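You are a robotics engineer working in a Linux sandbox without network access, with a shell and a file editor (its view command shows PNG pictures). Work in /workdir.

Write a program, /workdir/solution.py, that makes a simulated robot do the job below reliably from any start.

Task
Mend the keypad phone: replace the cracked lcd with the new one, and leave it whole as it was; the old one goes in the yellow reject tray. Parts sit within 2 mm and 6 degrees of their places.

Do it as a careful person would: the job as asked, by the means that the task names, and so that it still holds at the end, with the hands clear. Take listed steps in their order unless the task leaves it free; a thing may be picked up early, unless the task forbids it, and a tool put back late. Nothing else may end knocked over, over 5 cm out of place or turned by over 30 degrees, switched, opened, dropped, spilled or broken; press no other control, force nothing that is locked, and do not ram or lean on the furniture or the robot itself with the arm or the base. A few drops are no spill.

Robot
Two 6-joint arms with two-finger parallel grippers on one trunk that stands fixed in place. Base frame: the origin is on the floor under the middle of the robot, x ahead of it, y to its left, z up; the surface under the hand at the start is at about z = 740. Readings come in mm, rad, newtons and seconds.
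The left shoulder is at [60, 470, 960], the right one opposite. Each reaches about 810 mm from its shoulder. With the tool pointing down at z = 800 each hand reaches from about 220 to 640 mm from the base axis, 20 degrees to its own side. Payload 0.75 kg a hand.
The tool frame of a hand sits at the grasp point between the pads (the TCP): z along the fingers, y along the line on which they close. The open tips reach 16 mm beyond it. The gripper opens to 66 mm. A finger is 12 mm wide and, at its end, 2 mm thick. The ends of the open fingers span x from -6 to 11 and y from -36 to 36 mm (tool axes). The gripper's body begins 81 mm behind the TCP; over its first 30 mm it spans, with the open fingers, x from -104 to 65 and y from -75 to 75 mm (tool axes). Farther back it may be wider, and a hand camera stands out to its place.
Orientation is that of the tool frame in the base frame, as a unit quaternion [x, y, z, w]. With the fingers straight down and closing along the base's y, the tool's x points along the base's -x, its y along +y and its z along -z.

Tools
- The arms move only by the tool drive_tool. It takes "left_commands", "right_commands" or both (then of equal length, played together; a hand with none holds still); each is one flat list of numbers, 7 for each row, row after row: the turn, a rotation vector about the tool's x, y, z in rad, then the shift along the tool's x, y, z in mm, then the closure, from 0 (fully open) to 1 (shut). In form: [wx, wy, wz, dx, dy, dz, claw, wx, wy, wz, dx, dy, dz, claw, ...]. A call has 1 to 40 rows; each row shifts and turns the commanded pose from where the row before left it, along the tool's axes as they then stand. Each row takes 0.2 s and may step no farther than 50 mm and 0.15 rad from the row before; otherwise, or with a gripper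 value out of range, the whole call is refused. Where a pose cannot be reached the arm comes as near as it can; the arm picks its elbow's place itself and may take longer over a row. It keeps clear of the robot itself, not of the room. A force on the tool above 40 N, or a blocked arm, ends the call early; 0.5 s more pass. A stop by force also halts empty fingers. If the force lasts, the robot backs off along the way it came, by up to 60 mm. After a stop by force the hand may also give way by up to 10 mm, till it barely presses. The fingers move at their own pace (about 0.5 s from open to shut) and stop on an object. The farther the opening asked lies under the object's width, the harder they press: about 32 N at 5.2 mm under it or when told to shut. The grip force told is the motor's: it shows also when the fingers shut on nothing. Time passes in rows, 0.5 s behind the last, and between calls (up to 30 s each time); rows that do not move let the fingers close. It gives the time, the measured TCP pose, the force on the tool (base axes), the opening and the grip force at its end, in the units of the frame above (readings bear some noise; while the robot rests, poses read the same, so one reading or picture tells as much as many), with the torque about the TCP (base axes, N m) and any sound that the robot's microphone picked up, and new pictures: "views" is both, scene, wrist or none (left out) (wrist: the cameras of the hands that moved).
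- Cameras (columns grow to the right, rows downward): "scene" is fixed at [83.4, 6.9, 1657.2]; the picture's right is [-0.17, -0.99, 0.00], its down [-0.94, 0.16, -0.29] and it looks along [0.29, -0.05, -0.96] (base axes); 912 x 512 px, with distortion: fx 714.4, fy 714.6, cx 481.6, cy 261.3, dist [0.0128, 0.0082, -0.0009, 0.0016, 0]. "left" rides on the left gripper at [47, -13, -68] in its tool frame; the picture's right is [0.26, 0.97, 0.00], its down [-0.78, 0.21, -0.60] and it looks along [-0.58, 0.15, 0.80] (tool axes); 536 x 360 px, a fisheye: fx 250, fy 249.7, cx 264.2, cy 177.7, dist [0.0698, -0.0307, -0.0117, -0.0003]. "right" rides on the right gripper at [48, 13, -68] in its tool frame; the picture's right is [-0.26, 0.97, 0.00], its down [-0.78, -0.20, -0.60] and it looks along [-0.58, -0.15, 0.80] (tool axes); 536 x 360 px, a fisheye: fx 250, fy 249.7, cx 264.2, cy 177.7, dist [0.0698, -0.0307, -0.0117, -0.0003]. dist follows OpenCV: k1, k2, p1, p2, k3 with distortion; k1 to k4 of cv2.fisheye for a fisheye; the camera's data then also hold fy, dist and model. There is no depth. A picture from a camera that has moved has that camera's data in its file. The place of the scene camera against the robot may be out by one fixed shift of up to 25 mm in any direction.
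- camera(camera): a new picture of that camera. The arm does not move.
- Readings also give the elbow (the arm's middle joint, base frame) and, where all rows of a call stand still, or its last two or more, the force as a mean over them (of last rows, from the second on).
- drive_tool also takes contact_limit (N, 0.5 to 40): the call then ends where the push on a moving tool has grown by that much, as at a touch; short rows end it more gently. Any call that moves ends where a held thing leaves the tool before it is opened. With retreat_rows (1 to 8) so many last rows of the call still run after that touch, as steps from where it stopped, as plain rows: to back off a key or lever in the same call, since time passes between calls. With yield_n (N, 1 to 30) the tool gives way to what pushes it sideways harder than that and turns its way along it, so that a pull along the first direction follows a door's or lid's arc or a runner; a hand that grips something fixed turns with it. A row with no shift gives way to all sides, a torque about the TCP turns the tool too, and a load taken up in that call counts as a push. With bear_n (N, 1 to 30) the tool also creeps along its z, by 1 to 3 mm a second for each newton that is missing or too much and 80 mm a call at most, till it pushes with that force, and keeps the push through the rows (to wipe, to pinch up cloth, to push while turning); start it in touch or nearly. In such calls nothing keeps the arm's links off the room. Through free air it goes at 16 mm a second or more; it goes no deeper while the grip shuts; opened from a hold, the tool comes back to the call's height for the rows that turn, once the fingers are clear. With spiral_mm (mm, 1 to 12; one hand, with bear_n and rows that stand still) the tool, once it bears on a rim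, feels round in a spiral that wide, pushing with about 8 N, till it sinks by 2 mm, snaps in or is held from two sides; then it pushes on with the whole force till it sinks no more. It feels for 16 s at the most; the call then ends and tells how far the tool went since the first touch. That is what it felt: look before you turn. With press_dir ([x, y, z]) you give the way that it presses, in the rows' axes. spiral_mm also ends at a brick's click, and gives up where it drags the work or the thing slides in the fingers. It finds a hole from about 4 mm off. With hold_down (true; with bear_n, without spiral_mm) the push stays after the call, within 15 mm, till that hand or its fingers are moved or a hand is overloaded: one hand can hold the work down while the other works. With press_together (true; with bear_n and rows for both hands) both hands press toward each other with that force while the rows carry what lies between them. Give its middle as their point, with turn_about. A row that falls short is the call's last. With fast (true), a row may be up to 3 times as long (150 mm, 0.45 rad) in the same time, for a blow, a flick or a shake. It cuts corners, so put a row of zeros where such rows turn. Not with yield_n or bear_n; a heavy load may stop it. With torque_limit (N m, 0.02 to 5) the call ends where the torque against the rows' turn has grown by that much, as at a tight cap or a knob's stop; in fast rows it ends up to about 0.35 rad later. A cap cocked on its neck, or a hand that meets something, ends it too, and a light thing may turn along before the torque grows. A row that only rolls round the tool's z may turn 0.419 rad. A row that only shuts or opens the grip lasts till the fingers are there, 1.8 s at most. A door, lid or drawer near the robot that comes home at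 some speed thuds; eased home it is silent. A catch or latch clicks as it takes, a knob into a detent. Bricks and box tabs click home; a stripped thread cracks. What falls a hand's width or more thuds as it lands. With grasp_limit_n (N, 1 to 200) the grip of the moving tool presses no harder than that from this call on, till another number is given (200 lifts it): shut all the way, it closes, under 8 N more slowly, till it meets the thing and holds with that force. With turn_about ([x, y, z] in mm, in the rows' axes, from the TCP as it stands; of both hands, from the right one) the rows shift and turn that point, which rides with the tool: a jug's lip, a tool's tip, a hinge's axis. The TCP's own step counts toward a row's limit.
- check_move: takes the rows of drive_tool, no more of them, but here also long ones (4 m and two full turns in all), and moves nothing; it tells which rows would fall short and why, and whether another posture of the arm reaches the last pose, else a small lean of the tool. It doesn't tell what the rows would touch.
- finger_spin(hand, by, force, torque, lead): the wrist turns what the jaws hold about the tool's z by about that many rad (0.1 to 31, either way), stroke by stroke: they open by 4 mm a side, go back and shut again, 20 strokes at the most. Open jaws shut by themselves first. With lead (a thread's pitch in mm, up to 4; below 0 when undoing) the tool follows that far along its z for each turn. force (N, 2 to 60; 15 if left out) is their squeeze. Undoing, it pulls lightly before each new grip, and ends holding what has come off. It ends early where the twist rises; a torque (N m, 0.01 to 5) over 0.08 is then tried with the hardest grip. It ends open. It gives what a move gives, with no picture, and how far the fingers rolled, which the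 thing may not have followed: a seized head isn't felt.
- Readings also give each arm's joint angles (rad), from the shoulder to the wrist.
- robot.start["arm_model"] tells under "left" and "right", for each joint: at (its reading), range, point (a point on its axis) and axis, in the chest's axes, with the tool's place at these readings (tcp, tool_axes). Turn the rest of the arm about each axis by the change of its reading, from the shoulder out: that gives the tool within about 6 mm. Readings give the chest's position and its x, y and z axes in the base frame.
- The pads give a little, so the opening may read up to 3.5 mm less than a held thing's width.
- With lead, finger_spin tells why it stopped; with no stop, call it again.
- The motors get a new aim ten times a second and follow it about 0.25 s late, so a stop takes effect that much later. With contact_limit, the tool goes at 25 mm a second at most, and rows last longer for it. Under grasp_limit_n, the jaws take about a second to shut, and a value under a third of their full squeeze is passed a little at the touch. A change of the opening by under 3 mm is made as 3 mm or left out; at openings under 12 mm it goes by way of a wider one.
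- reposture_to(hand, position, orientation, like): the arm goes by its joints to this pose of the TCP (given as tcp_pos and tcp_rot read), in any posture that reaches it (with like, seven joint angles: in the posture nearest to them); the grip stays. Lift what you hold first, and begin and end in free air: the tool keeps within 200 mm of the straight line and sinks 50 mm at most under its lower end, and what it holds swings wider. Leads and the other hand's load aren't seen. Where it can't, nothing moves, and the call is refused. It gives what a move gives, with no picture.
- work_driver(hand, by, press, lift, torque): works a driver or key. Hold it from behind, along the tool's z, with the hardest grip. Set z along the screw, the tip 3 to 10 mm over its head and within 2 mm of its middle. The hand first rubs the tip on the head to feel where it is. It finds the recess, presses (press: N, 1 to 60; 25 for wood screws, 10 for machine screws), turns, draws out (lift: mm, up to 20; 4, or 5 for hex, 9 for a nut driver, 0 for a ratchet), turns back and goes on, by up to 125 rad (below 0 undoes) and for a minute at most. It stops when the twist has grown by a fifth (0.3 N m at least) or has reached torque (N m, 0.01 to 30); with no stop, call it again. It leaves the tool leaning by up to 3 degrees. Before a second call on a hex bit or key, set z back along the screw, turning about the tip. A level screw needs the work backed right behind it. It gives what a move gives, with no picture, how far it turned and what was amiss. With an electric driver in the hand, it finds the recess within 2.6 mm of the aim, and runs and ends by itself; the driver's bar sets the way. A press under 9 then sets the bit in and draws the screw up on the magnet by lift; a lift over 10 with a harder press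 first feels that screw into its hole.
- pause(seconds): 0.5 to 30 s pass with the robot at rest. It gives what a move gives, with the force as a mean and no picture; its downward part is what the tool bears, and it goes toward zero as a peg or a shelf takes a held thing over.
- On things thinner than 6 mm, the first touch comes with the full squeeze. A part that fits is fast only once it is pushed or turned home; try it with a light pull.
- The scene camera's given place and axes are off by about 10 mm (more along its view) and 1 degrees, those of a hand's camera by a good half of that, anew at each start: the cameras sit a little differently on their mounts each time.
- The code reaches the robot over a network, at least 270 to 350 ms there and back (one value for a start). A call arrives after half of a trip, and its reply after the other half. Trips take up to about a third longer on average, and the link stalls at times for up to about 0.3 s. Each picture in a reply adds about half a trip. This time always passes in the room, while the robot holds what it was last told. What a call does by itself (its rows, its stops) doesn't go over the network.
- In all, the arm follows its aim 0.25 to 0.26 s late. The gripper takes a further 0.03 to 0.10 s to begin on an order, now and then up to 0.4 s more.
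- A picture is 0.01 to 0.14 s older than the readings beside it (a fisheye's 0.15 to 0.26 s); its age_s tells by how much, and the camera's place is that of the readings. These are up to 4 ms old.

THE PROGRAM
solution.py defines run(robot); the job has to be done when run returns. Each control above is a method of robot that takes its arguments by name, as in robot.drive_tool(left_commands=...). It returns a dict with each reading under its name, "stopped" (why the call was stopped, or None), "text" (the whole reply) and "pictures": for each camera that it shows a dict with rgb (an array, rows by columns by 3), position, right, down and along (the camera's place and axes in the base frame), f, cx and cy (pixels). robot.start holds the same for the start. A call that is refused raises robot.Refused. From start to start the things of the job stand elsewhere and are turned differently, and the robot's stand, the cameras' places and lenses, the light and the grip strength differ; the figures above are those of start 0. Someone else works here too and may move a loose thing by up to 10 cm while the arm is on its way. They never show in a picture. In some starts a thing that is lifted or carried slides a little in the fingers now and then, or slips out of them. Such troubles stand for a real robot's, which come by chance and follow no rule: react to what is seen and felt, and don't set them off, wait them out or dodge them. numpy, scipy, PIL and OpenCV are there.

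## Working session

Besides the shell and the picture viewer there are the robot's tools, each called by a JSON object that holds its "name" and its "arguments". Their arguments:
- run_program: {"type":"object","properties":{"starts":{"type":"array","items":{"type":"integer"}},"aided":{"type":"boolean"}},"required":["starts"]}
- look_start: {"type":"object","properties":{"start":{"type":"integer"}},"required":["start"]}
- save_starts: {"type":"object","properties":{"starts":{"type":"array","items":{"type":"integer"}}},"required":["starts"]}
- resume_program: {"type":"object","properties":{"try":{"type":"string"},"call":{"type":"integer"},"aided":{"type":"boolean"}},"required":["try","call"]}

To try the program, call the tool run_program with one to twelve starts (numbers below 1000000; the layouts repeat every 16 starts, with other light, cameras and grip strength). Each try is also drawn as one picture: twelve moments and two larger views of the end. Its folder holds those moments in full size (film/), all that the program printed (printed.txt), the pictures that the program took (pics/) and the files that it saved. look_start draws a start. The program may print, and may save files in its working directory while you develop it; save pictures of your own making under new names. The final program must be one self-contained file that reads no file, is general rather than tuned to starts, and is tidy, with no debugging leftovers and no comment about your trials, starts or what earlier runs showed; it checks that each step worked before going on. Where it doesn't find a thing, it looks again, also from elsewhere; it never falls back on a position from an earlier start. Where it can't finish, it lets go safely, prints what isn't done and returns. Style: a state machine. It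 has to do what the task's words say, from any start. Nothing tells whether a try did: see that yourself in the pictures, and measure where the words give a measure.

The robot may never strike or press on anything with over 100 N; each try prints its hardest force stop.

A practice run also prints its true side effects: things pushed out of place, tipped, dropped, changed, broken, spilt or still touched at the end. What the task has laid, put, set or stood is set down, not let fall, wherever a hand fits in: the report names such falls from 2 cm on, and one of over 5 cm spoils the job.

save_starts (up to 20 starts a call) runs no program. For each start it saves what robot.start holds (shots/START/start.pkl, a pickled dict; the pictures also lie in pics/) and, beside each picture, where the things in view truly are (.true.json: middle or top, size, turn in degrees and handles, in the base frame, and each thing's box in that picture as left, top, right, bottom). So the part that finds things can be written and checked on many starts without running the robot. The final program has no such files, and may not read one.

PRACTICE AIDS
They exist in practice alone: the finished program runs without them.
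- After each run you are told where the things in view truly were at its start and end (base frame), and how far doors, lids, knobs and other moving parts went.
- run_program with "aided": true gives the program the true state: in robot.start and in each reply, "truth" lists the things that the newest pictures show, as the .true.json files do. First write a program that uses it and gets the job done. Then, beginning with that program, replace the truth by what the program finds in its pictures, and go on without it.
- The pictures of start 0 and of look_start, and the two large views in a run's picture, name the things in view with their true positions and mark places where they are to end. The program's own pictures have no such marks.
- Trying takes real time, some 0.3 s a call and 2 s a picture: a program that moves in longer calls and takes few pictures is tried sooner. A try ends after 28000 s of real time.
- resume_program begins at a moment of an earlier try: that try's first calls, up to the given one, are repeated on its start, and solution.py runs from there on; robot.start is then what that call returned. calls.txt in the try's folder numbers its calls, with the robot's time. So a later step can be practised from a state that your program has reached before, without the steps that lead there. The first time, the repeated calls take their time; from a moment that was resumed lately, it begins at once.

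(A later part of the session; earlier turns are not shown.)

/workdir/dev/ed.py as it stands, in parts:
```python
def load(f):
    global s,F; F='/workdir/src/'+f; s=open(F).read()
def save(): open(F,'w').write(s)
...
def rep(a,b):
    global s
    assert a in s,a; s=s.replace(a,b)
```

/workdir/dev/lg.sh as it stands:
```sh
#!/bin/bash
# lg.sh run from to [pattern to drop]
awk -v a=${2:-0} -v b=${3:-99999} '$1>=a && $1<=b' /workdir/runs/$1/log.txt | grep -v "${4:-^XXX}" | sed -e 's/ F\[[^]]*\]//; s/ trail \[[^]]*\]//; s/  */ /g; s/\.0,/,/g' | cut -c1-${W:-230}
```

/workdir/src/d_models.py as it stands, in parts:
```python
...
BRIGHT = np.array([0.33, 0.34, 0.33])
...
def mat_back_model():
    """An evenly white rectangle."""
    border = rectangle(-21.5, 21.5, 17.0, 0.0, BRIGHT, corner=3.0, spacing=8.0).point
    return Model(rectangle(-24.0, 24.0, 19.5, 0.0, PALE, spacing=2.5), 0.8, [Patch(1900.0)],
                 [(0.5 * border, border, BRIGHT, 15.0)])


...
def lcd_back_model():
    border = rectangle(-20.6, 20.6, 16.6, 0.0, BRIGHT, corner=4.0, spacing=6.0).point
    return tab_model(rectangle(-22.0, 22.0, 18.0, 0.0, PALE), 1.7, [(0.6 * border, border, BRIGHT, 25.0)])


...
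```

```bash
cd /workdir; cp -r src src_v10; python3 - <<'E'
exec(open('/workdir/dev/ed.py').read()); load('d_models.py')
rep("[(0.5 * border, border, BRIGHT, 15.0)]","[(0.5 * border, border, BRIGHT, 2.0)]")
rep("[(0.6 * border, border, BRIGHT, 25.0)]","[(0.6 * border, border, BRIGHT, 2.0)]")
save()
E
./mk.sh; cat dev/trace.py | head -120; cat dev/near.py
```

```text
# ===== development trace (not in the final program)
import pickle as _pk, time as _time, functools as _ft, traceback as _tb
np.set_printoptions(precision=2, suppress=True, linewidth=200)
_LOG=open('log.txt','w'); _REC=[]; _D=[0]; _N=[0]; _T0=_time.time(); WALL=2400; _LAST={}; _JOB=[None]; _TRUTH={}
def log(*a): print('%4d'%_N[0],' '*_D[0],*a,file=_LOG); _LOG.flush()
def f1(v): return '['+' '.join(f'{a:.1f}' for a in v)+']'
def pp(t): return 'None' if t is None else f1(t[:3,3])+f' yaw {yaw_of(t):.1f} rp '+f1(np.degrees([np.arcsin(t[2,1]),-np.arcsin(t[2,0])]))
def gg(a,b):
    g=gap(a,b); return f1(g[3:])+f1(np.degrees(g[:3]))
def extra(o):
    return [l for l in o['text'].split('\n') if not l.startswith(('time','left_','right_','chest','stops so far','left joints','right joints')) and l.strip()]
def tt(name):
    t=_TRUTH.get(name.lower().replace('tray','reject tray')); return '' if t is None else f"TRUE {t.get('centre')} y{t.get('yaw')} t{t.get('tilt')} {t.get('foot_top_z')}"
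class _Proxy:
    def __init__(s,r): s.r=r; s.start=r.start; s.Refused=r.Refused
    def __getattr__(s,n):
        def f(**k):
            if _time.time()-_T0>WALL: raise SystemExit('watchdog')
            o=getattr(s.r,n)(**k); _N[0]+=1
            if o.get('pictures'):
                _TRUTH.clear()
                for t in o.get('truth',[]) or []: _TRUTH[t['name']]=t
            if n=='camera': _REC.append(dict(n=_N[0],tag='scene',data=o['pictures']['scene'],pose=None,fits=[]))
            if n!='camera' and (o.get('stopped') or extra(o)): log('!!',o.get('stopped') or '',extra(o))
            return o
        return f
def _wrap(cls,name,before=None,after=None):
    f0=getattr(cls,name)
    def f(self,*a,**k):
        if before: before(self,*a,**k)
        _D[0]+=1
        try: r=f0(self,*a,**k)
        finally: _D[0]-=1
        if after: after(self,r,*a,**k)
        return r
    setattr(cls,name,f)
def _hs(h): return f"{h.side[0]} {f1(h.pose[:3,3])} F{f1(h.wrench[3:])} op {h.opening}"
def _look(h,r): _REC.append(dict(n=_N[0],tag='',side=h.side,data=h.reply['pictures'][h.side],pose=h.pose,mount=h.mount,opening=h.opening,truth=dict(_TRUTH),fits=[],hold=h.hold if h.part else None,part=h.part and h.part.name))
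_wrap(Hand,'look',after=_look)
_MN={}
def _loc(m,f,*a,**k):
    if _LAST.get('deep'): return
    _fit(m,f)
def _fit(m,f):
    if _REC: _REC[-1]['fits'].append((_LAST.get('name','?'),f.pose,f.share,f.count,f.sound,f.model.edges.point.shape[0]))
    _LAST.setdefault('f',[]).append('%.2f/%d%s'%(f.share,f.merit,'' if f.sound else 'x'))
_wrap(Model,'locate',after=_loc)
_wrap(Bench,'candidates',before=lambda b,t,*a:_LAST.update(name=t.name))
_wrap(Bench,'turn_over',before=lambda b,p:log('TURNOVER',p.name,pp(p.pose)))
_wrap(Hand,'travel',after=lambda h,r,*g:log('travel',_hs(h),'slant %.0f'%lean_of(h.pose@DOWN),'miss',gg(g[-1],h.pose)) if lean_of(g[-1]@DOWN)>40 else None)
_wrap(Model,'fit_at',before=lambda t,*a:_LAST.update(deep=1),after=lambda t,f,p,pa,b,le:(_LAST.pop('deep'),_LAST.setdefault('f',[]).append('S' if le is LEVEL else 'L'),_fit(None,f)))
def _fs(): return ' '.join(_LAST.pop('f',[]))
_wrap(Hand,'fly',after=lambda h,r,g,fl,lane=np.inf: log('fly',_hs(h),'goal',f1(g[:3,3]),'floor %.0f lane %.0f'%(fl,lane),'strain',f1(h.strain(h.pose))))
_wrap(Hand,'land',after=lambda h,r,g: log('land',_hs(h),'miss',gg(g,h.pose),'trail',f1(h.trail[3:])))
_wrap(Hand,'glide',before=lambda h,*a:_LAST.update(g=h.pose),after=lambda h,r,st,z: log('glide',_hs(h),'by',gg(h.pose,_LAST['g']),'zerr %.1f'%(h.pose[2,3]-z),tt(h.part.name)))
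_wrap(Hand,'sink',after=lambda h,r,g,**k: log('sink',r,_hs(h),'miss',gg(g,h.pose),'load %.1f'%h.load()))
_wrap(Hand,'touch_down',after=lambda h,r,m: log('touch',r,_hs(h),'part',pp(h.pose@h.hold) if h.part else '','load %.1f'%h.load()))
_wrap(Hand,'lift',before=lambda h,*a,**k:_LAST.update(p=h.pose),after=lambda h,r,*a,**k: log('lift',_hs(h),'by',gg(h.pose,_LAST['p'])))
_wrap(Hand,'set_opening',after=lambda h,r,w: log('open',w,_hs(h),h.grip) if w<1 else None)
_wrap(Hand,'calibrate',after=lambda h,r: log('calibrate',h.side,'%.2f'%r.share,f1(h.mount[:3,3])))
_wrap(Bench,'survey',after=lambda b,r,*t: log('survey',_fs(),*[x.name+pp(x.pose) for x in t]) if 'f' in _LAST else None)
def _sight(b,r,t,h,*a):
    _REC[-1]['tag']=t.name; s=getattr(t,'seat',None)
    log('SIGHT',t.name+('(BACK)' if t.model is t.back else ''),_fs(),'off %.1f'%r,pp(t.pose),'tips',f1(apply(inverse(t.pose)@h.pose,TIP)),('seat '+pp(inverse(s)@t.pose)) if s is not None and apart(s,t.pose)<15 else '',tt(t.name))
_wrap(Bench,'sight',before=lambda b,t,*a:_LAST.update(name=t.name),after=_sight)
def _hold(b,r,h):
    _REC[-1]['tag']='hold '+h.part.name; s=h.part.seat; P=h.pose@h.hold
    log('HOLD',h.part.name,_fs(),pp(h.grasp.tool@h.hold),('seat '+pp(inverse(s)@P)) if s is not None and apart(s,P)<15 else '',tt(h.part.name))
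_wrap(Bench,'check_hold',before=lambda b,h:_LAST.update(name=h.part.name),after=_hold)
_wrap(Bench,'draw_clear',before=lambda b,p,g:(log('DRAG',p.name,pp(p.pose)),_LAST.update(drag=1)),after=lambda b,r,p,g:_LAST.pop('drag'))
_wrap(Bench,'pick',before=lambda b,p,g: log('PICK',p.name,g.hand.side,'tilt',g.tilt,'strain',f1(g.hand.strain(g.on(p.pose)))))
_wrap(Bench,'lower',before=lambda b,h,g: log('LOWER',h.part.name,pp(g@h.hold)))
for _n in('settle_in','press'): _wrap(Bench,_n,before=lambda b,h,g,*a,n=_n:(_LAST.update(press=(h,g)),log(n.replace('press','press_home'))),after=lambda b,r,h,g,*a:_LAST.pop('press'))
_wrap(Bench,'press_home',before=lambda b,p,h:log('FINGERPRESS',p.name),after=lambda b,r,p,h:log('FINGERPRESSED',r,h.snapped))
_wrap(Bench,'rescue',before=lambda b,p:log('LAYFLAT',p.name,pp(p.pose)))
_wrap(Bench,'take',before=lambda b,p,g:log('TAKE',p.name,g.hand.side,g.flip,g.tilt,'slant %.0f'%lean_of(g.on(p.pose)@DOWN)) if lean_of(p.pose)>15 or g.tilt>0 or g.flip%180 else None)
_wrap(Hand,'ease',before=lambda h:_LAST.update(e=h.pose),after=lambda h,r:log('ease',gg(h.pose,_LAST['e']),'load %.1f'%h.load()))
def _drv(h,r,*a,**k):
    if 'drag' in _LAST: log('  ,',_hs(h),'load %.1f'%h.load())
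    if 'press' in _LAST and not h.part: log('  :',gg(h.pose,_LAST['press'][1]),'load %.1f'%h.load(),'F',f1(h.wrench[3:]))
    if 'press' in _LAST and h.part: log('  .',pp(inverse(h.part.seat)@h.pose@h.hold),'load %.1f'%h.load(),'F',f1(h.wrench[3:]),'op',h.opening)
_wrap(Hand,'drive',after=_drv)
def _dump(j,name):
    r=j.robot; j.robot=None
    for h in j.hands: h.robot=None; h._r,h.reply=h.reply,{k:v for k,v in h.reply.items() if k not in('pictures','truth')}
    try:
        idx={id(g):i for i,g in enumerate(j.grasps)}
        _pk.dump(dict(hands=[{k:v for k,v in vars(h).items() if k not in('part','grasp','_r','picture')} for h in j.hands],things=[(t.pose,getattr(t,'seat',None),idx.get(id(getattr(t,'grasp',None))),t.home) for t in j.things],phone=j.phone,state=name),open('state%d.pkl'%_N[0],'wb'))
    finally:
        j.robot=r
        for h in j.hands: h.robot=r; h.reply=h._r
def _st(n):
    def f(j):
        _LAST.pop('press',None); _LAST.pop('drag',None); _LAST.pop('deep',None); log('=====',n,'t',max(h.reply['time'] for h in j.hands),'wall %.0f'%(_time.time()-_T0),'cpu %.0f'%_time.process_time()); _dump(j,n); _pk.dump(_REC,open('rec.pkl','wb'))
    return f
for _s in list(State)[:-1]: _wrap(Job,_s.name.lower(),before=_st(_s.name.lower()))
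_wrap(Job,'recover',before=_st('recover')); _wrap(Job,'withdraw',before=_st('withdraw'))
_mi=Mishap.__init__
def _mis(self,*a): log('MISHAP',*a,_fs()); _mi(self,*a)
Mishap.__init__=_mis
_run=run; RESUME=None
def run(robot):
    global Job
    robot=_Proxy(robot)
    if RESUME:
        S=_pk.load(open(RESUME,'rb')); _N[0]=int(re.findall(r'state(\d+)',RESUME)[0]); real=robot.start
        robot.start=dict(_pk.load(open('/workdir/shots/0/start.pkl','rb'))); i0=Job.__init__
        def init(j,r):
            i0(j,r)
            for h,d in zip(j.hands,S['hands']): vars(h).update(d); h.robot=r
            for t,(p,s,g,ho) in zip(j.things,S['things']): t.pose=p; t.home=ho; t.seat=s; t.grasp=None if g is None else j.grasps[g]
            j.phone=S['phone']
            if j.cracked.home is not None: j.cracked.show(fitted_lcd_model())
        Job.__init__=init; Job.prepare=lambda j: State[S['state'].upper()]
    try: _run(robot)
    except Exception: log(_tb.format_exc()); raise
    finally: _pk.dump(_REC,open('rec.pkl','wb')); log('end wall %.0f'%(_time.time()-_T0))

# ===== development only: leave each carried part once close to the trunk, to exercise the recovery
_carry=Bench.carry; _dropped=set()
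def _dcarry(b,h,place):
    if h.part.name not in _dropped:
        _dropped.add(h.part.name); rng=np.random.default_rng(int(abs(h.pose[1,3])*1000)); part=h.part
        sp=b.free_spots(part,shift(270.,h.pose[1,3]+np.sign(h.shoulder[1])*80)); sp=sp[np.isfinite(h.grasp.cost(sp,14.))]
        sp=sp[sp[:,0,3]<300]
        if len(sp):
            s=sp[0]@turn('z',rng.uniform(-30,30)); g=h.grasp.upright().on(s); h.fly(with_height(g,830.),825.)
            g=moved(g,np.r_[0,np.radians(24),0,0,0,0]); g[0,3]=rng.uniform(222,240); g[2,3]=778.
            h.travel(with_height(g,830.)); h.land(g); h.part=None; part.has_fallen(h.pose@h.hold)
            h.look(); a=tt(part.name); h.set_opening(66.0); h.look(); log('DROPPED',part.name,a,'->',tt(part.name))
            raise Mishap('test drop')
    return _carry(b,h,place)
Bench.carry=_dcarry
```

{"name": "run_program", "arguments": {"starts": [58,59,60,61,62,63,64,65,66,67,68,69]}}

```text
start 58: the program ran to its end; ended at 538 s after 307 calls; force stops 0; side effects: none; picture: runs/046_start58/film.png
truly, at the start (base frame, mm): key mat middle [476.0, 53.0, 772.0], turned -90.0 degrees; keypad phone body middle [476.0, 80.0, 764.0], turned -90.0 degrees; new lcd middle [567.0, 301.0, 754.0], turned -102.0 degrees; fascia middle [476.0, 80.0, 770.0], turned -90.0 degrees; cracked lcd middle [476.0, 100.0, 770.0], turned -90.0 degrees; yellow reject tray top [424.0, -85.0, 744.0], turned -58.0 degrees; spares board middle [568.0, 308.0, 746.0], turned -102.0 degrees; reject tray middle [424.0, -85.0, 751.0], turned -58.0 degrees; keypad leaflet middle [769.0, 161.0, 873.0], turned -78.0 degrees
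truly, at the end (base frame, mm): key mat middle [476.0, 53.0, 772.0], turned -90.0 degrees; keypad phone body middle [476.0, 80.0, 764.0], turned -90.0 degrees; new lcd middle [476.0, 100.0, 770.0], turned -90.0 degrees; fascia middle [476.0, 80.0, 770.0], turned -90.0 degrees; cracked lcd middle [426.0, -89.0, 746.0], turned -58.0 degrees; yellow reject tray top [424.0, -85.0, 744.0], turned -58.0 degrees; black test lead middle [368.0, -470.0, 742.0]; black test plug middle [495.0, -420.0, 745.0], turned -90.0 degrees; black test plug middle [495.0, -520.0, 745.0], turned -90.0 degrees
The phone is mended.

start 59: the program ran to its end; ended at 978 s after 570 calls; force stops 0; side effects: none; picture: runs/046_start59/film.png
truly, at the start (base frame, mm): key mat middle [426.0, -47.0, 772.0], turned -90.0 degrees; keypad phone body middle [426.0, -20.0, 764.0], turned -90.0 degrees; new lcd middle [346.0, 152.0, 754.0], turned -105.0 degrees; fascia middle [426.0, -20.0, 770.0], turned -90.0 degrees; cracked lcd middle [426.0, 0.0, 770.0], turned -90.0 degrees; yellow reject tray top [439.0, -255.0, 744.0], turned -66.0 degrees; spares board middle [348.0, 158.0, 746.0], turned -105.0 degrees; reject tray middle [439.0, -255.0, 751.0], turned -66.0 degrees; keypad leaflet middle [645.0, 73.0, 873.0], turned -82.0 degrees
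truly, at the end (base frame, mm): key mat middle [426.0, -46.0, 772.0], turned -90.0 degrees; keypad phone body middle [426.0, -20.0, 764.0], turned -90.0 degrees; new lcd middle [426.0, 0.0, 770.0], turned -90.0 degrees; fascia middle [426.0, -20.0, 770.0], turned -90.0 degrees; cracked lcd middle [448.0, -264.0, 746.0], turned -158.0 degrees; yellow reject tray top [442.0, -254.0, 744.0], turned -66.0 degrees; black test lead middle [318.0, -570.0, 742.0]; black test plug middle [445.0, -520.0, 745.0], turned -90.0 degrees; reject tray middle [442.0, -254.0, 751.0], turned -66.0 degrees; black test plug middle [445.0, -620.0, 745.0], turned -90.0 degrees; spares board middle [348.0, 158.0, 746.0], turned -105.0 degrees
truly, parts that move: supply switch slides from 0 (shut) to 14 (open) mm: 0 at the start, 0 to 0 on the way, 0 at the end
The fascia did not go home.
While trying to take the key mat off: the key mat slipped out of the fingers.
The phone is mended.

start 60: the program ran to its end; ended at 599 s after 329 calls; force stops 0; side effects: none; picture: runs/046_start60/film.png
truly, at the start (base frame, mm): key mat middle [426.0, -97.0, 772.0], turned -90.0 degrees; keypad phone body middle [426.0, -70.0, 764.0], turned -90.0 degrees; new lcd middle [500.0, 164.0, 754.0], turned -95.0 degrees; fascia middle [426.0, -70.0, 770.0], turned -90.0 degrees; cracked lcd middle [426.0, -50.0, 770.0], turned -90.0 degrees; yellow reject tray top [521.0, 7.0, 744.0], turned 101.0 degrees; spares board middle [501.0, 171.0, 746.0], turned -95.0 degrees; reject tray middle [521.0, 7.0, 751.0], turned 101.0 degrees
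truly, at the end (base frame, mm): key mat middle [426.0, -96.0, 772.0], turned -90.0 degrees; keypad phone body middle [426.0, -70.0, 764.0], turned -90.0 degrees; new lcd middle [426.0, -50.0, 770.0], turned -90.0 degrees; fascia middle [426.0, -70.0, 770.0], turned -90.0 degrees; cracked lcd middle [526.0, 4.0, 746.0], turned -49.0 degrees; yellow reject tray top [522.0, 6.0, 744.0], turned 101.0 degrees; black test lead middle [318.0, -620.0, 742.0]; black test plug middle [445.0, -570.0, 745.0], turned -90.0 degrees; black test plug middle [445.0, -670.0, 745.0], turned -90.0 degrees
truly, parts that move: supply switch slides from 0 (shut) to 14 (open) mm: 0 at the start, 0 to 0 on the way, 0 at the end
While trying to fit the fascia: the fascia has moved.
The phone is mended.

start 61: the program ran to its end; ended at 498 s after 278 calls; force stops 0; side effects: none; picture: runs/046_start61/film.png
truly, at the start (base frame, mm): key mat middle [376.0, -97.0, 772.0], turned -90.0 degrees; keypad phone body middle [376.0, -70.0, 764.0], turned -90.0 degrees; new lcd middle [398.0, 161.0, 754.0], turned -92.0 degrees; fascia middle [376.0, -70.0, 770.0], turned -90.0 degrees; cracked lcd middle [376.0, -50.0, 770.0], turned -90.0 degrees; yellow reject tray top [327.0, -244.0, 744.0], turned -83.0 degrees; reject tray middle [327.0, -244.0, 751.0], turned -83.0 degrees; spares board middle [399.0, 168.0, 746.0], turned -92.0 degrees; keypad leaflet middle [669.0, -82.0, 873.0], turned -105.0 degrees
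truly, at the end (base frame, mm): key mat middle [376.0, -96.0, 772.0], turned -90.0 degrees; keypad phone body middle [376.0, -70.0, 764.0], turned -90.0 degrees; new lcd middle [376.0, -50.0, 770.0], turned -90.0 degrees; fascia middle [376.0, -70.0, 770.0], turned -90.0 degrees; cracked lcd middle [326.0, -244.0, 746.0], turned -143.0 degrees; yellow reject tray top [328.0, -244.0, 744.0], turned -83.0 degrees; black test lead middle [268.0, -620.0, 742.0]; reject tray middle [328.0, -244.0, 751.0], turned -83.0 degrees; black test plug middle [395.0, -570.0, 745.0], turned -90.0 degrees; black test plug middle [395.0, -670.0, 745.0], turned -90.0 degrees; spares board middle [399.0, 168.0, 746.0], turned -92.0 degrees; supply switch middle [536.0, -653.0, 817.0], slid to 0.0 (shut 0.0, open 14.0)
truly, parts that move: supply switch slides from 0 (shut) to 14 (open) mm: 0 at the start, 0 to 0 on the way, 0 at the end
The phone is mended.

start 62: the program ran to its end; ended at 896 s after 534 calls; force stops 0; side effects: none; picture: runs/046_start62/film.png
truly, at the start (base frame, mm): key mat middle [376.0, -47.0, 772.0], turned -90.0 degrees; keypad phone body middle [376.0, -20.0, 764.0], turned -90.0 degrees; new lcd middle [374.0, 217.0, 754.0], turned -112.0 degrees; fascia middle [376.0, -20.0, 770.0], turned -90.0 degrees; cracked lcd middle [376.0, 0.0, 770.0], turned -90.0 degrees; yellow reject tray top [493.0, -56.0, 744.0], turned 64.0 degrees; spares board middle [377.0, 224.0, 746.0], turned -112.0 degrees; reject tray middle [493.0, -56.0, 751.0], turned 64.0 degrees; keypad leaflet middle [697.0, -75.0, 873.0], turned -83.0 degrees; black test plug middle [395.0, -520.0, 745.0], turned -90.0 degrees
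truly, at the end (base frame, mm): key mat middle [376.0, -46.0, 772.0], turned -90.0 degrees; keypad phone body middle [376.0, -20.0, 764.0], turned -90.0 degrees; new lcd middle [376.0, 0.0, 770.0], turned -90.0 degrees; fascia middle [376.0, -20.0, 770.0], turned -90.0 degrees; cracked lcd middle [495.0, -56.0, 746.0], turned -131.0 degrees; yellow reject tray top [494.0, -56.0, 744.0], turned 64.0 degrees; black test lead middle [268.0, -570.0, 742.0]; black test plug middle [395.0, -520.0, 745.0], turned -90.0 degrees; spares board middle [377.0, 224.0, 746.0], turned -112.0 degrees; black test plug middle [395.0, -620.0, 745.0], turned -90.0 degrees; supply switch middle [536.0, -603.0, 817.0], slid to 0.0 (shut 0.0, open 14.0)
truly, parts that move: supply switch slides from 0 (shut) to 14 (open) mm: 0 at the start, 0 to 0 on the way, 0 at the end
The new LCD did not go home.
The new LCD did not go home.
While trying to fit the new LCD: the fingers did not get round the new LCD.
The key mat did not go home.
While trying to fit the key mat: the key mat slipped out of the fingers.
The phone is mended.

start 63: the program ran to its end; ended at 1220 s after 676 calls; force stops 0; side effects: none; picture: runs/046_start63/film.png
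truly, at the start (base frame, mm): key mat middle [426.0, -97.0, 772.0], turned -90.0 degrees; keypad phone body middle [426.0, -70.0, 764.0], turned -90.0 degrees; new lcd middle [364.0, 53.0, 754.0], turned -105.0 degrees; fascia middle [426.0, -70.0, 770.0], turned -90.0 degrees; cracked lcd middle [426.0, -50.0, 770.0], turned -90.0 degrees; yellow reject tray top [376.0, -258.0, 744.0], turned -78.0 degrees; reject tray middle [376.0, -258.0, 751.0], turned -78.0 degrees; spares board middle [366.0, 60.0, 746.0], turned -105.0 degrees; black test plug middle [445.0, -570.0, 745.0], turned -90.0 degrees; black test lead middle [318.0, -620.0, 742.0]; keypad leaflet middle [753.0, -145.0, 873.0], turned -94.0 degrees
truly, at the end (base frame, mm): key mat middle [426.0, -96.0, 772.0], turned -90.0 degrees; keypad phone body middle [426.0, -70.0, 764.0], turned -90.0 degrees; new lcd middle [426.0, -50.0, 770.0], turned -90.0 degrees; fascia middle [426.0, -70.0, 770.0], turned -90.0 degrees; cracked lcd middle [371.0, -251.0, 746.0], turned -137.0 degrees; yellow reject tray top [377.0, -257.0, 744.0], turned -77.0 degrees; black test lead middle [318.0, -620.0, 742.0]; reject tray middle [377.0, -257.0, 751.0], turned -77.0 degrees; black test plug middle [445.0, -570.0, 745.0], turned -90.0 degrees; black test plug middle [445.0, -670.0, 745.0], turned -90.0 degrees
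truly, parts that move: supply switch slides from 0 (shut) to 14 (open) mm: 0 at the start, 0 to 0 on the way, 0 at the end
While trying to take the fascia off: the fascia slipped out of the fingers.
While trying to take the key mat off: the key mat slipped out of the fingers.
While trying to put the cracked LCD in the tray: the cracked LCD slipped out of the fingers.
While trying to put the cracked LCD in the tray: the cracked LCD slipped out of the fingers.
While trying to fit the new LCD: the fingers did not get round the new LCD.
The new LCD did not go home.
While trying to fit the key mat: the key mat has moved.
While trying to fit the key mat: the key mat lay on its face.
The key mat did not go home.
While trying to fit the fascia: the fascia slipped out of the fingers.
The phone is mended.

start 64: the program ran to its end; ended at 654 s after 357 calls; force stops 0; side effects: none; picture: runs/046_start64/film.png
truly, at the start (base frame, mm): key mat middle [376.0, 3.0, 772.0], turned -90.0 degrees; keypad phone body middle [376.0, 30.0, 764.0], turned -90.0 degrees; new lcd middle [496.0, 260.0, 754.0], turned -78.0 degrees; fascia middle [376.0, 30.0, 770.0], turned -90.0 degrees; cracked lcd middle [376.0, 50.0, 770.0], turned -90.0 degrees; yellow reject tray top [366.0, -208.0, 744.0], turned -65.0 degrees; reject tray middle [366.0, -208.0, 751.0], turned -65.0 degrees; keypad leaflet middle [577.0, -61.0, 873.0], turned -94.0 degrees; spares board middle [494.0, 267.0, 746.0], turned -78.0 degrees
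truly, at the end (base frame, mm): key mat middle [376.0, 3.0, 772.0], turned -90.0 degrees; keypad phone body middle [376.0, 30.0, 764.0], turned -90.0 degrees; new lcd middle [376.0, 50.0, 770.0], turned -90.0 degrees; fascia middle [376.0, 30.0, 770.0], turned -90.0 degrees; cracked lcd middle [372.0, -207.0, 746.0], turned -141.0 degrees; yellow reject tray top [367.0, -207.0, 744.0], turned -65.0 degrees; black test lead middle [268.0, -520.0, 742.0]; black test plug middle [395.0, -470.0, 745.0], turned -90.0 degrees; black test plug middle [395.0, -570.0, 745.0], turned -90.0 degrees; reject tray middle [367.0, -207.0, 751.0], turned -65.0 degrees; supply switch middle [536.0, -553.0, 817.0], slid to 0.0 (shut 0.0, open 14.0); spares board middle [494.0, 267.0, 746.0], turned -78.0 degrees
truly, parts that move: supply switch slides from 0 (shut) to 14 (open) mm: 0 at the start, 0 to 0 on the way, 0 at the end
While trying to fit the fascia: the fascia has moved.
While trying to fit the fascia: the fascia lay where it was hard to reach.
The phone is mended.

start 65: the program ran to its end; ended at 511 s after 296 calls; force stops 0; side effects: none; picture: runs/046_start65/film.png
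truly, at the start (base frame, mm): key mat middle [376.0, 53.0, 772.0], turned -90.0 degrees; keypad phone body middle [376.0, 80.0, 764.0], turned -90.0 degrees; new lcd middle [278.0, 168.0, 754.0], turned -66.0 degrees; fascia middle [376.0, 80.0, 770.0], turned -90.0 degrees; cracked lcd middle [376.0, 100.0, 770.0], turned -90.0 degrees; yellow reject tray top [351.0, -85.0, 744.0], turned -116.0 degrees; reject tray middle [351.0, -85.0, 751.0], turned -116.0 degrees; spares board middle [275.0, 174.0, 746.0], turned -66.0 degrees; keypad leaflet middle [614.0, 11.0, 873.0], turned -84.0 degrees; black test plug middle [395.0, -420.0, 745.0], turned -90.0 degrees
truly, at the end (base frame, mm): key mat middle [376.0, 53.0, 772.0], turned -90.0 degrees; keypad phone body middle [376.0, 80.0, 764.0], turned -90.0 degrees; new lcd middle [376.0, 100.0, 770.0], turned -90.0 degrees; fascia middle [376.0, 80.0, 770.0], turned -90.0 degrees; cracked lcd middle [354.0, -90.0, 746.0], turned -71.0 degrees; yellow reject tray top [352.0, -87.0, 744.0], turned -116.0 degrees; black test lead middle [268.0, -470.0, 742.0]; black test plug middle [395.0, -420.0, 745.0], turned -90.0 degrees; black test plug middle [395.0, -520.0, 745.0], turned -90.0 degrees; supply switch middle [536.0, -503.0, 817.0], slid to 0.0 (shut 0.0, open 14.0); spares board middle [275.0, 174.0, 746.0], turned -66.0 degrees
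truly, parts that move: supply switch slides from 0 (shut) to 14 (open) mm: 0 at the start, 0 to 0 on the way, 0 at the end
While trying to fit the fascia: the fascia has moved.
The phone is mended.

start 66: the program ran to its end; ended at 530 s after 302 calls; force stops 0; side effects: none; picture: runs/046_start66/film.png
truly, at the start (base frame, mm): key mat middle [376.0, -47.0, 772.0], turned -90.0 degrees; keypad phone body middle [376.0, -20.0, 764.0], turned -90.0 degrees; new lcd middle [397.0, 142.0, 754.0], turned -53.0 degrees; fascia middle [376.0, -20.0, 770.0], turned -90.0 degrees; cracked lcd middle [376.0, 0.0, 770.0], turned -90.0 degrees; yellow reject tray top [320.0, -284.0, 744.0], turned -88.0 degrees; spares board middle [393.0, 147.0, 746.0], turned -53.0 degrees; keypad leaflet middle [594.0, -58.0, 873.0], turned -94.0 degrees; reject tray middle [320.0, -284.0, 751.0], turned -88.0 degrees
truly, at the end (base frame, mm): key mat middle [376.0, -47.0, 772.0], turned -90.0 degrees; keypad phone body middle [376.0, -20.0, 764.0], turned -90.0 degrees; new lcd middle [376.0, 0.0, 770.0], turned -90.0 degrees; fascia middle [376.0, -20.0, 770.0], turned -90.0 degrees; cracked lcd middle [320.0, -279.0, 746.0], turned -133.0 degrees; yellow reject tray top [320.0, -284.0, 744.0], turned -88.0 degrees; black test lead middle [268.0, -570.0, 742.0]; reject tray middle [320.0, -284.0, 751.0], turned -88.0 degrees; black test plug middle [395.0, -520.0, 745.0], turned -90.0 degrees; black test plug middle [395.0, -620.0, 745.0], turned -90.0 degrees; supply switch middle [536.0, -603.0, 817.0], slid to 0.0 (shut 0.0, open 14.0); spares board middle [393.0, 147.0, 746.0], turned -53.0 degrees
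truly, parts that move: supply switch slides from 0 (shut) to 14 (open) mm: 0 at the start, 0 to 0 on the way, 0 at the end
The phone is mended.

start 67: the program ran to its end; ended at 491 s after 288 calls; force stops 0; side effects: none; picture: runs/046_start67/film.png
truly, at the start (base frame, mm): key mat middle [376.0, 103.0, 772.0], turned -90.0 degrees; keypad phone body middle [376.0, 130.0, 764.0], turned -90.0 degrees; new lcd middle [333.0, 344.0, 754.0], turned -120.0 degrees; fascia middle [376.0, 130.0, 770.0], turned -90.0 degrees; cracked lcd middle [376.0, 150.0, 770.0], turned -90.0 degrees; yellow reject tray top [373.0, -145.0, 744.0], turned -121.0 degrees; reject tray middle [373.0, -145.0, 751.0], turned -121.0 degrees; keypad leaflet middle [638.0, 37.0, 873.0], turned -106.0 degrees; spares board middle [337.0, 350.0, 746.0], turned -120.0 degrees; black test plug middle [395.0, -370.0, 745.0], turned -90.0 degrees; black test lead middle [268.0, -420.0, 742.0]
truly, at the end (base frame, mm): key mat middle [376.0, 103.0, 772.0], turned -90.0 degrees; keypad phone body middle [376.0, 130.0, 764.0], turned -90.0 degrees; new lcd middle [376.0, 150.0, 770.0], turned -90.0 degrees; fascia middle [376.0, 130.0, 770.0], turned -90.0 degrees; cracked lcd middle [379.0, -153.0, 746.0], turned -62.0 degrees; yellow reject tray top [374.0, -148.0, 744.0], turned -121.0 degrees; black test lead middle [268.0, -420.0, 742.0]; spares board middle [337.0, 350.0, 746.0], turned -120.0 degrees; black test plug middle [395.0, -470.0, 745.0], turned -90.0 degrees; black test plug middle [395.0, -370.0, 745.0], turned -90.0 degrees; supply switch middle [536.0, -453.0, 817.0], slid to 0.0 (shut 0.0, open 14.0); reject tray middle [374.0, -148.0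, 751.0], turned -121.0 degrees
truly, parts that move: supply switch slides from 0 (shut) to 14 (open) mm: 0 at the start, 0 to 0 on the way, 0 at the end
The phone is mended.

start 68: the program ran to its end; ended at 591 s after 331 calls; force stops 0; side effects: none; picture: runs/046_start68/film.png
truly, at the start (base frame, mm): key mat middle [426.0, -47.0, 772.0], turned -90.0 degrees; keypad phone body middle [426.0, -20.0, 764.0], turned -90.0 degrees; new lcd middle [352.0, 119.0, 754.0], turned -58.0 degrees; fascia middle [426.0, -20.0, 770.0], turned -90.0 degrees; cracked lcd middle [426.0, 0.0, 770.0], turned -90.0 degrees; yellow reject tray top [425.0, -213.0, 744.0], turned -59.0 degrees; spares board middle [348.0, 125.0, 746.0], turned -58.0 degrees; reject tray middle [425.0, -213.0, 751.0], turned -59.0 degrees
truly, at the end (base frame, mm): key mat middle [426.0, -46.0, 772.0], turned -90.0 degrees; keypad phone body middle [426.0, -20.0, 764.0], turned -90.0 degrees; new lcd middle [426.0, 0.0, 770.0], turned -90.0 degrees; fascia middle [426.0, -20.0, 770.0], turned -90.0 degrees; cracked lcd middle [421.0, -208.0, 746.0], turned -148.0 degrees; yellow reject tray top [426.0, -213.0, 744.0], turned -58.0 degrees; black test lead middle [318.0, -570.0, 742.0]; black test plug middle [445.0, -520.0, 745.0], turned -90.0 degrees; black test plug middle [445.0, -620.0, 745.0], turned -90.0 degrees; reject tray middle [426.0, -213.0, 751.0], turned -58.0 degrees; spares board middle [348.0, 125.0, 746.0], turned -58.0 degrees; supply switch middle [586.0, -603.0, 817.0], slid to 0.0 (shut 0.0, open 14.0)
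truly, parts that move: supply switch slides from 0 (shut) to 14 (open) mm: 0 at the start, 0 to 0 on the way, 0 at the end
While trying to fit the key mat: the key mat has moved.
The phone is mended.

start 69: the program ran to its end; ended at 1224 s after 711 calls; force stops 0; side effects: none; picture: runs/046_start69/film.png
truly, at the start (base frame, mm): key mat middle [426.0, 54.0, 772.0], turned -90.0 degrees; keypad phone body middle [426.0, 80.0, 764.0], turned -90.0 degrees; new lcd middle [359.0, 332.0, 754.0], turned -56.0 degrees; fascia middle [426.0, 80.0, 770.0], turned -90.0 degrees; cracked lcd middle [426.0, 100.0, 770.0], turned -90.0 degrees; yellow reject tray top [543.0, -161.0, 744.0], turned -100.0 degrees; spares board middle [355.0, 338.0, 746.0], turned -56.0 degrees; reject tray middle [543.0, -161.0, 751.0], turned -100.0 degrees
truly, at the end (base frame, mm): key mat middle [426.0, 53.0, 772.0], turned -90.0 degrees; keypad phone body middle [426.0, 80.0, 764.0], turned -90.0 degrees; new lcd middle [426.0, 100.0, 770.0], turned -90.0 degrees; fascia middle [426.0, 80.0, 770.0], turned -90.0 degrees; cracked lcd middle [547.0, -160.0, 746.0], turned -145.0 degrees; yellow reject tray top [544.0, -161.0, 744.0], turned -100.0 degrees; black test lead middle [318.0, -470.0, 742.0]; spares board middle [355.0, 338.0, 746.0], turned -56.0 degrees; black test plug middle [445.0, -420.0, 745.0], turned -90.0 degrees; black test plug middle [445.0, -520.0, 745.0], turned -90.0 degrees; supply switch middle [586.0, -503.0, 817.0], slid to 0.0 (shut 0.0, open 14.0)
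truly, parts that move: supply switch slides from 0 (shut) to 14 (open) mm: 0 at the start, 0 to 0 on the way, 0 at the end
While trying to put the cracked LCD in the tray: the cracked LCD slipped out of the fingers.
While trying to fit the new LCD: the new LCD slipped out of the fingers.
While trying to fit the key mat: the key mat slipped out of the fingers.
While trying to fit the key mat: the left arm was stopped on its way.
While trying to fit the key mat: the left arm was stopped on its way.
While trying to fit the key mat: the left arm was stopped on its way.
While trying to fit the key mat: the left arm was stopped on its way.
While trying to fit the key mat: the left arm was stopped on its way.
While trying to fit the key mat: the left arm was stopped on its way.
While trying to fit the key mat: the left arm was stopped on its way.
While trying to fit the key mat: the left arm was stopped on its way.
While trying to fit the key mat: the key mat lay on its face.
While trying to fit the key mat: the key mat slipped out of the fingers.
While trying to fit the key mat: the key mat lay on its face.
The phone is mended.
```

```bash
cd /workdir; for s in 59 62 63 69; do dev/sum.sh 046_start$s; done
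```

```text
== 046_start59  570 end wall 511
   36:fas.r-4 68:key.r0 136:cra.r-12 179:new.l-8 <4+5 13.0N snap [0.4 0.4 -0.2]> 223:key.r0 <6+2 8.7N [-0.5 0.6 -0.3]> 265:fas.r-4 <1+13 23.4N snap [-0.3 0.7 0.2]> 323:fas.r-4 361:key.r0 
   MISHAP@384 the key mat slipped out of the fingers
   393:key.r0 434:new.l-8 <4+5 8.4N snap [0.2 0.2 -0.3]> 475:key.r0 <4+6 8.5N [-0.3 0.4 -0.3]> 518:fas.r-4 <8+12 21.7N snap [-0.6 0.3 -0.2]>
== 046_start62  534 end wall 523
   33:fas.r0 65:key.r0 117:cra.r-12 153:new.l0 <7+8 16.0N snap [0.1 0.4 -0.3]> 205:new.l0 <10+6 8.5N snap [0.7 0.6 -0.3]> 274:new.l0 
   MISHAP@297 the fingers did not get round the new LCD
   302:new.l0 <6+6 15.1N snap [0.2 0.7 -0.7]> 353:key.r0 <12+2 8.9N [0.1 0.5 -0.3]> {403 LAYFLAT key mat [423.2 -89.2 757.4] yaw -157.9 rp [1.8 45.4]} {406 TAKE key mat right 180 24 slant 21} 
   MISHAP@427 the key mat slipped out of the fingers
   438:key.r0 <12+2 7.5N [-0.4 0.5 -0.1]> 491:fas.r0 <7+10 19.9N snap [-0.3 0.5 -0.1]>
== 046_start63  676 end wall 689
   27:fas.r0 
   MISHAP@49 the fascia slipped out of the fingers
   57:fas.r0 89:key.r0 
   MISHAP@120 the key mat slipped out of the fingers
   128:key.r0 185:cra.r0 
   MISHAP@207 the cracked LCD slipped out of the fingers
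   215:cra.r0 
   MISHAP@245 the cracked LCD slipped out of the fingers
   253:new.r-12 
   MISHAP@285 the fingers did not get round the new LCD
   290:new.r-12 <12+6 14.9N snap [-1.0 0.5 -0.5]> 346:new.r-12 <12+4 10.8N snap [-1.1 0.2 -0.4]> {402 TURNOVER key mat [269.1 -269.8 747.9] yaw -93.8 rp [-1.6 2.6} 405:key.r0 {436 TAKE key mat right 180 26 slant 23} 
   MISHAP@439 the key mat has moved
   {444 TURNOVER key mat [369.1 -361.6 746.9] yaw 86.9 rp [0.4 -3.1]} 447:key.r0 {480 TAKE key mat right 0 26 slant 23} 
   MISHAP@506 the key mat lay on its face
   516:key.r0 <3+3 9.9N [-0.9 1.2 0.5]> 557:key.r0 <10+7 8.5N [-0.6 0.4 0.1]> 610:fas.r0 
   MISHAP@621 the fascia slipped out of the fingers
   630:fas.r0 <8+9 21.6N snap [-0.0 0.3 -0.6]>
== 046_start69  705 end wall 622
   35:fas.l0 68:key.l0 118:cra.l0 
   MISHAP@132 the cracked LCD slipped out of the fingers
   141:cra.l0 184:cra.r-4 219:new.l0 
   MISHAP@235 the new LCD slipped out of the fingers
   246:new.l0 <7+5 13.5N snap [0.1 0.1 -0.4]> 292:key.l0 
   MISHAP@306 the key mat slipped out of the fingers
   {314 TURNOVER key mat [230.3 134.4 747.5] yaw 89.0 rp [2.1 -0.8]} {314 LAYFLAT key mat [230.3 134.4 747.5] yaw 89.0 rp [2.1 -0.8]} {317 TAKE key mat left 270 16 slant 18} !!331 ["left hand out of reach, approached as far as the 
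   MISHAP@331 the left arm was stopped on its way
   !!335 ["left hand out of reach, approached as far as the 
   MISHAP@335 the left arm was stopped on its way
   !!340 ["left hand out of reach, approached as far as the 
   MISHAP@340 the left arm was stopped on its way
   !!344 ["left hand out of reach, approached as far as the 
   MISHAP@344 the left arm was stopped on its way
   !!349 ["left hand out of reach, approached as far as the 
   MISHAP@349 the left arm was stopped on its way
   !!353 ["left hand out of reach, approached as far as the 
   MISHAP@353 the left arm was stopped on its way
   !!357 ["left hand out of reach, approached as far as the 
   MISHAP@357 the left arm was stopped on its way
   !!361 ["left hand out of reach, approached as far as the 
   MISHAP@361 the left arm was stopped on its way
   {382 TURNOVER key mat [276.2 79.8 746.6] yaw -96.0 rp [-1.9 1.0]} 387:key.r-8 {417 TAKE key mat right 180 26 slant 26} 
   MISHAP@461 the key mat lay on its face
   471:key.r0 
   MISHAP@486 the key mat slipped out of the fingers
   {497 TURNOVER key mat [304.0 -41.1 744.8] yaw 78.5 rp [-0.7 -1.0]} 500:key.r0 {531 TAKE key mat right 0 26 slant 25} 
   MISHAP@564 the key mat lay on its face
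   574:key.r0 616:key.l0 <2+8 7.8N [0.2 0.2 -0.7]> 664:fas.l0 <3+9 18.8N snap [0.0 0.4 -0.2]>
```

```bash
cd /workdir; W=220 dev/lg.sh 046_start69 310 382 'NOTHING' | head -90
```

```text
 310 land l [280.9 80.6 832.0] op 66.0 miss [-2.6 -0.9 1.2][-0.2 0.1 0.2]
 311 SIGHT key mat 0.00/-36x S 0.67/28x L 1.00/48 off inf [278.7 83.3 747.2] yaw -95.6 rp [0.0 -0.0] tips [-1.3 2.4 68.5] 
 312 fly l [281.3 129.0 893.2] op 66.0 goal [283.2 129.5 903.2] floor 834 lane inf strain [431.0 -38.7]
 313 land l [281.9 128.7 883.6] op 66.0 miss [1.3 0.8 -0.4][0.0 0.3 0.2]
 314 SIGHT key mat(BACK) 0.00/-36x S 1.00/68 off 101.1 [230.3 134.4 747.5] yaw 89.0 rp [2.1 -0.8] tips [0.5 -47.6 121.7] 
 314 TURNOVER key mat [230.3 134.4 747.5] yaw 89.0 rp [2.1 -0.8]
 314 LAYFLAT key mat [230.3 134.4 747.5] yaw 89.0 rp [2.1 -0.8]
 315 fly l [255.5 138.4 844.5] op 66.0 goal [256.0 134.4 853.5] floor 834 lane inf strain [398.7 58.6]
 316 land l [257.0 135.5 834.9] op 66.0 miss [-1.0 -1.1 -1.4][0.2 -0.2 -0.4]
 317 SIGHT key mat(BACK) 1.00/68 S 1.00/68 off 3.8 [231.0 130.7 747.1] yaw 89.3 rp [1.9 -0.8] tips [6.2 -19.8 72.2] 
 317 TAKE key mat left 270 16 slant 18
 319 land l [235.7 132.8 773.4] op 60.0 miss [3.7 -2.4 2.2][-0.6 -0.0 0.3]
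 320 SIGHT key mat(BACK) 1.00/52 off 5.7 [232.4 125.2 748.9] yaw 89.5 rp [2.0 0.7] tips [7.7 5.3 10.3] 
 321 land l [241.4 125.3 767.4] op 60.0 miss [-0.8 -0.0 -0.2][-0.0 -0.1 -0.1]
 326 sink True l [241.8 124.9 758.5] op 60.0 miss [-1.2 0.4 -0.3][0.0 -0.1 -0.4] load 0.3
 327 SIGHT key mat(BACK) 1.00/67 off 1.5 [233.9 126.0 748.8] yaw 89.5 rp [1.8 1.1] tips [-1.3 0.3 -4.6] 
 328 open 0.0 l [242.2 124.4 758.2] op 46.8 32.8
 329 lift l [242.7 122.9 776.5] op 46.8 by [0.5 -1.5 18.3][-0.4 -0.0 -0.3]
 330 fly l [275.7 88.8 811.3] op 46.8 goal [272.8 88.6 756.6] floor 822 lane 276 strain [415.6 -116.7]
 330 LOWER key mat [281.0 86.4 747.2] yaw -95.3 rp [1.8 1.5]
 331 !! ["left hand out of reach, approached as far as the arm can: row 3 (row 3: the arm would meet the robot's body; short by 6.0 mm and 0.0 rad)"]
 331 MISHAP the left arm was stopped on its way 
 331 ===== recover t 570.2 wall 327 cpu 33
 332 lift l [277.1 83.4 803.1] op 46.8 by [1.6 -2.6 25.1][-0.3 -0.2 -0.2]
 334 fly l [276.0 87.3 812.3] op 46.8 goal [272.7 88.8 756.5] floor 821 lane 278 strain [410.3 -117.0]
 334 LOWER key mat [281.0 86.4 747.2] yaw -95.3 rp [2.3 0.4]
 335 !! ["left hand out of reach, approached as far as the arm can: row 3 (row 3: the arm would meet the robot's body; short by 8.0 mm and 0.0 rad)"]
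 335 MISHAP the left arm was stopped on its way 
 335 ===== recover t 577.3 wall 330 cpu 33
 337 lift l [277.3 84.1 802.7] op 46.8 by [0.7 -1.0 23.5][0.0 0.1 -0.0]
 339 fly l [275.1 88.6 811.4] op 46.8 goal [272.7 88.9 756.4] floor 821 lane 278 strain [407.9 -116.7]
 339 LOWER key mat [281.0 86.4 747.2] yaw -95.3 rp [2.7 -0.4]
 340 !! ["left hand out of reach, approached as far as the arm can: row 3 (row 3: the arm would meet the robot's body; short by 7.0 mm and 0.0 rad)"]
 340 MISHAP the left arm was stopped on its way 
 340 ===== recover t 585.1 wall 334 cpu 34
 341 lift l [276.0 83.9 803.4] op 46.8 by [0.8 -2.7 23.8][-0.4 -0.0 -0.4]
 343 fly l [274.0 86.4 811.3] op 46.8 goal [272.7 89.1 756.3] floor 822 lane 276 strain [404.3 -117.5]
 343 LOWER key mat [281.0 86.4 747.2] yaw -95.3 rp [2.8 -1.4]
 344 !! ["left hand out of reach, approached as far as the arm can: row 3 (row 3: the arm would meet the robot's body; short by 11.0 mm and 0.0 rad)"]
 344 MISHAP the left arm was stopped on its way 
 344 ===== recover t 592.3 wall 338 cpu 34
 346 lift l [275.2 83.2 802.4] op 46.8 by [0.5 -1.4 23.7][-0.0 0.1 0.1]
 348 fly l [273.4 87.6 811.9] op 46.8 goal [272.7 89.1 756.3] floor 822 lane 276 strain [402.6 -117.3]
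 348 LOWER key mat [281.0 86.4 747.2] yaw -95.3 rp [2.9 -1.9]
 349 !! ["left hand out of reach, approached as far as the arm can: row 3 (row 3: the arm would meet the robot's body; short by 9.0 mm and 0.0 rad)"]
 349 MISHAP the left arm was stopped on its way 
 349 ===== recover t 600.2 wall 341 cpu 34
 350 lift l [277.9 83.6 805.9] op 46.8 by [3.0 -2.3 25.7][-0.6 -0.1 -0.1]
 352 fly l [276.0 87.5 813.5] op 46.8 goal [272.6 89.3 756.2] floor 822 lane 278 strain [398.9 -117.1]
 352 LOWER key mat [281.0 86.4 747.2] yaw -95.3 rp [3.2 -3.1]
 353 !! ["left hand out of reach, approached as far as the arm can: row 3 (row 3: the arm would meet the robot's body; short by 9.0 mm and 0.0 rad)"]
 353 MISHAP the left arm was stopped on its way 
 353 ===== recover t 607.4 wall 345 cpu 35
 354 lift l [277.4 83.1 807.6] op 46.8 by [0.1 -2.9 24.9][-0.5 0.1 -0.2]
 356 fly l [275.3 87.1 813.8] op 46.8 goal [272.6 89.5 756.1] floor 823 lane 278 strain [395.0 -117.5]
 356 LOWER key mat [281.0 86.4 747.2] yaw -95.3 rp [3.6 -4.5]
 357 !! ["left hand out of reach, approached as far as the arm can: row 3 (row 3: the arm would meet the robot's body; short by 11.0 mm and 0.0 rad)"]
 357 MISHAP the left arm was stopped on its way 
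 357 ===== recover t 614.5 wall 349 cpu 35
 358 lift l [275.8 81.2 808.9] op 46.8 by [0.4 -3.2 25.6][-0.5 0.0 -0.3]
 360 fly l [274.1 82.2 811.9] op 46.8 goal [272.5 79.8 756.0] floor 824 lane 276 strain [394.6 -117.6]
 360 LOWER key mat [281.0 76.4 747.2] yaw -95.3 rp [4.0 -6.1]
 361 !! ["left hand out of reach, approached as far as the arm can: row 3 (row 3: the arm would meet the robot's body; short by 12.0 mm and 0.0 rad)"]
 361 MISHAP the left arm was stopped on its way 
 361 ===== recover t 621.6 wall 353 cpu 36
 362 lift l [277.1 71.6 810.4] op 46.8 by [0.1 -4.1 25.1][-0.3 -0.2 -0.3]
 364 fly l [276.2 74.8 824.9] op 46.8 goal [277.4 76.7 763.3] floor 827 lane 278 strain [454.3 -124.1]
 364 LOWER key mat [282.3 74.5 751.9] yaw -95.7 rp [-16.1 0.2]
 365 land l [278.4 71.7 779.1] op 46.8 miss [-1.0 5.0 -1.8][0.7 0.3 0.0]
 370 sink True l [277.6 78.0 767.6] op 46.8 miss [-0.2 -1.3 0.7][-0.2 0.4 0.2] load 1.0
 374 touch True l [277.0 78.3 764.0] op 46.8 part [281.9 76.2 752.6] yaw -95.9 rp [-15.9 0.6] load 6.9
 375 ease [0.1 0.1 -0.3][-0.1 0.0 -0.0] load 3.1
 377 lift l [276.5 79.6 782.6] op 58.8 by [-0.8 0.9 19.1][0.1 0.2 -0.1]
 378 SIGHT key mat(BACK) 1.00/65 off 10.8 [278.0 78.4 746.5] yaw -95.8 rp [-1.6 0.9] tips [-1.3 1.6 20.5] 
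 378 ===== fit_mat t 647.0 wall 364 cpu 36
 379 fly l [273.9 81.7 836.4] op 58.8 goal [277.6 74.8 852.5] floor 834 lane inf strain [456.9 -34.7]
 381 land l [277.3 75.3 832.4] op 65.8 miss [0.3 -0.5 0.1][-0.1 0.2 0.2]
 382 SIGHT key mat(BACK) 1.00/68 S 1.00/68 off 1.9 [276.2 79.8 746.6] yaw -96.0 rp [-1.9 1.0] tips [-0.6 -0.7 69.5] 
 382 TURNOVER key mat [276.2 79.8 746.6] yaw -96.0 rp [-1.9 1.0]
```

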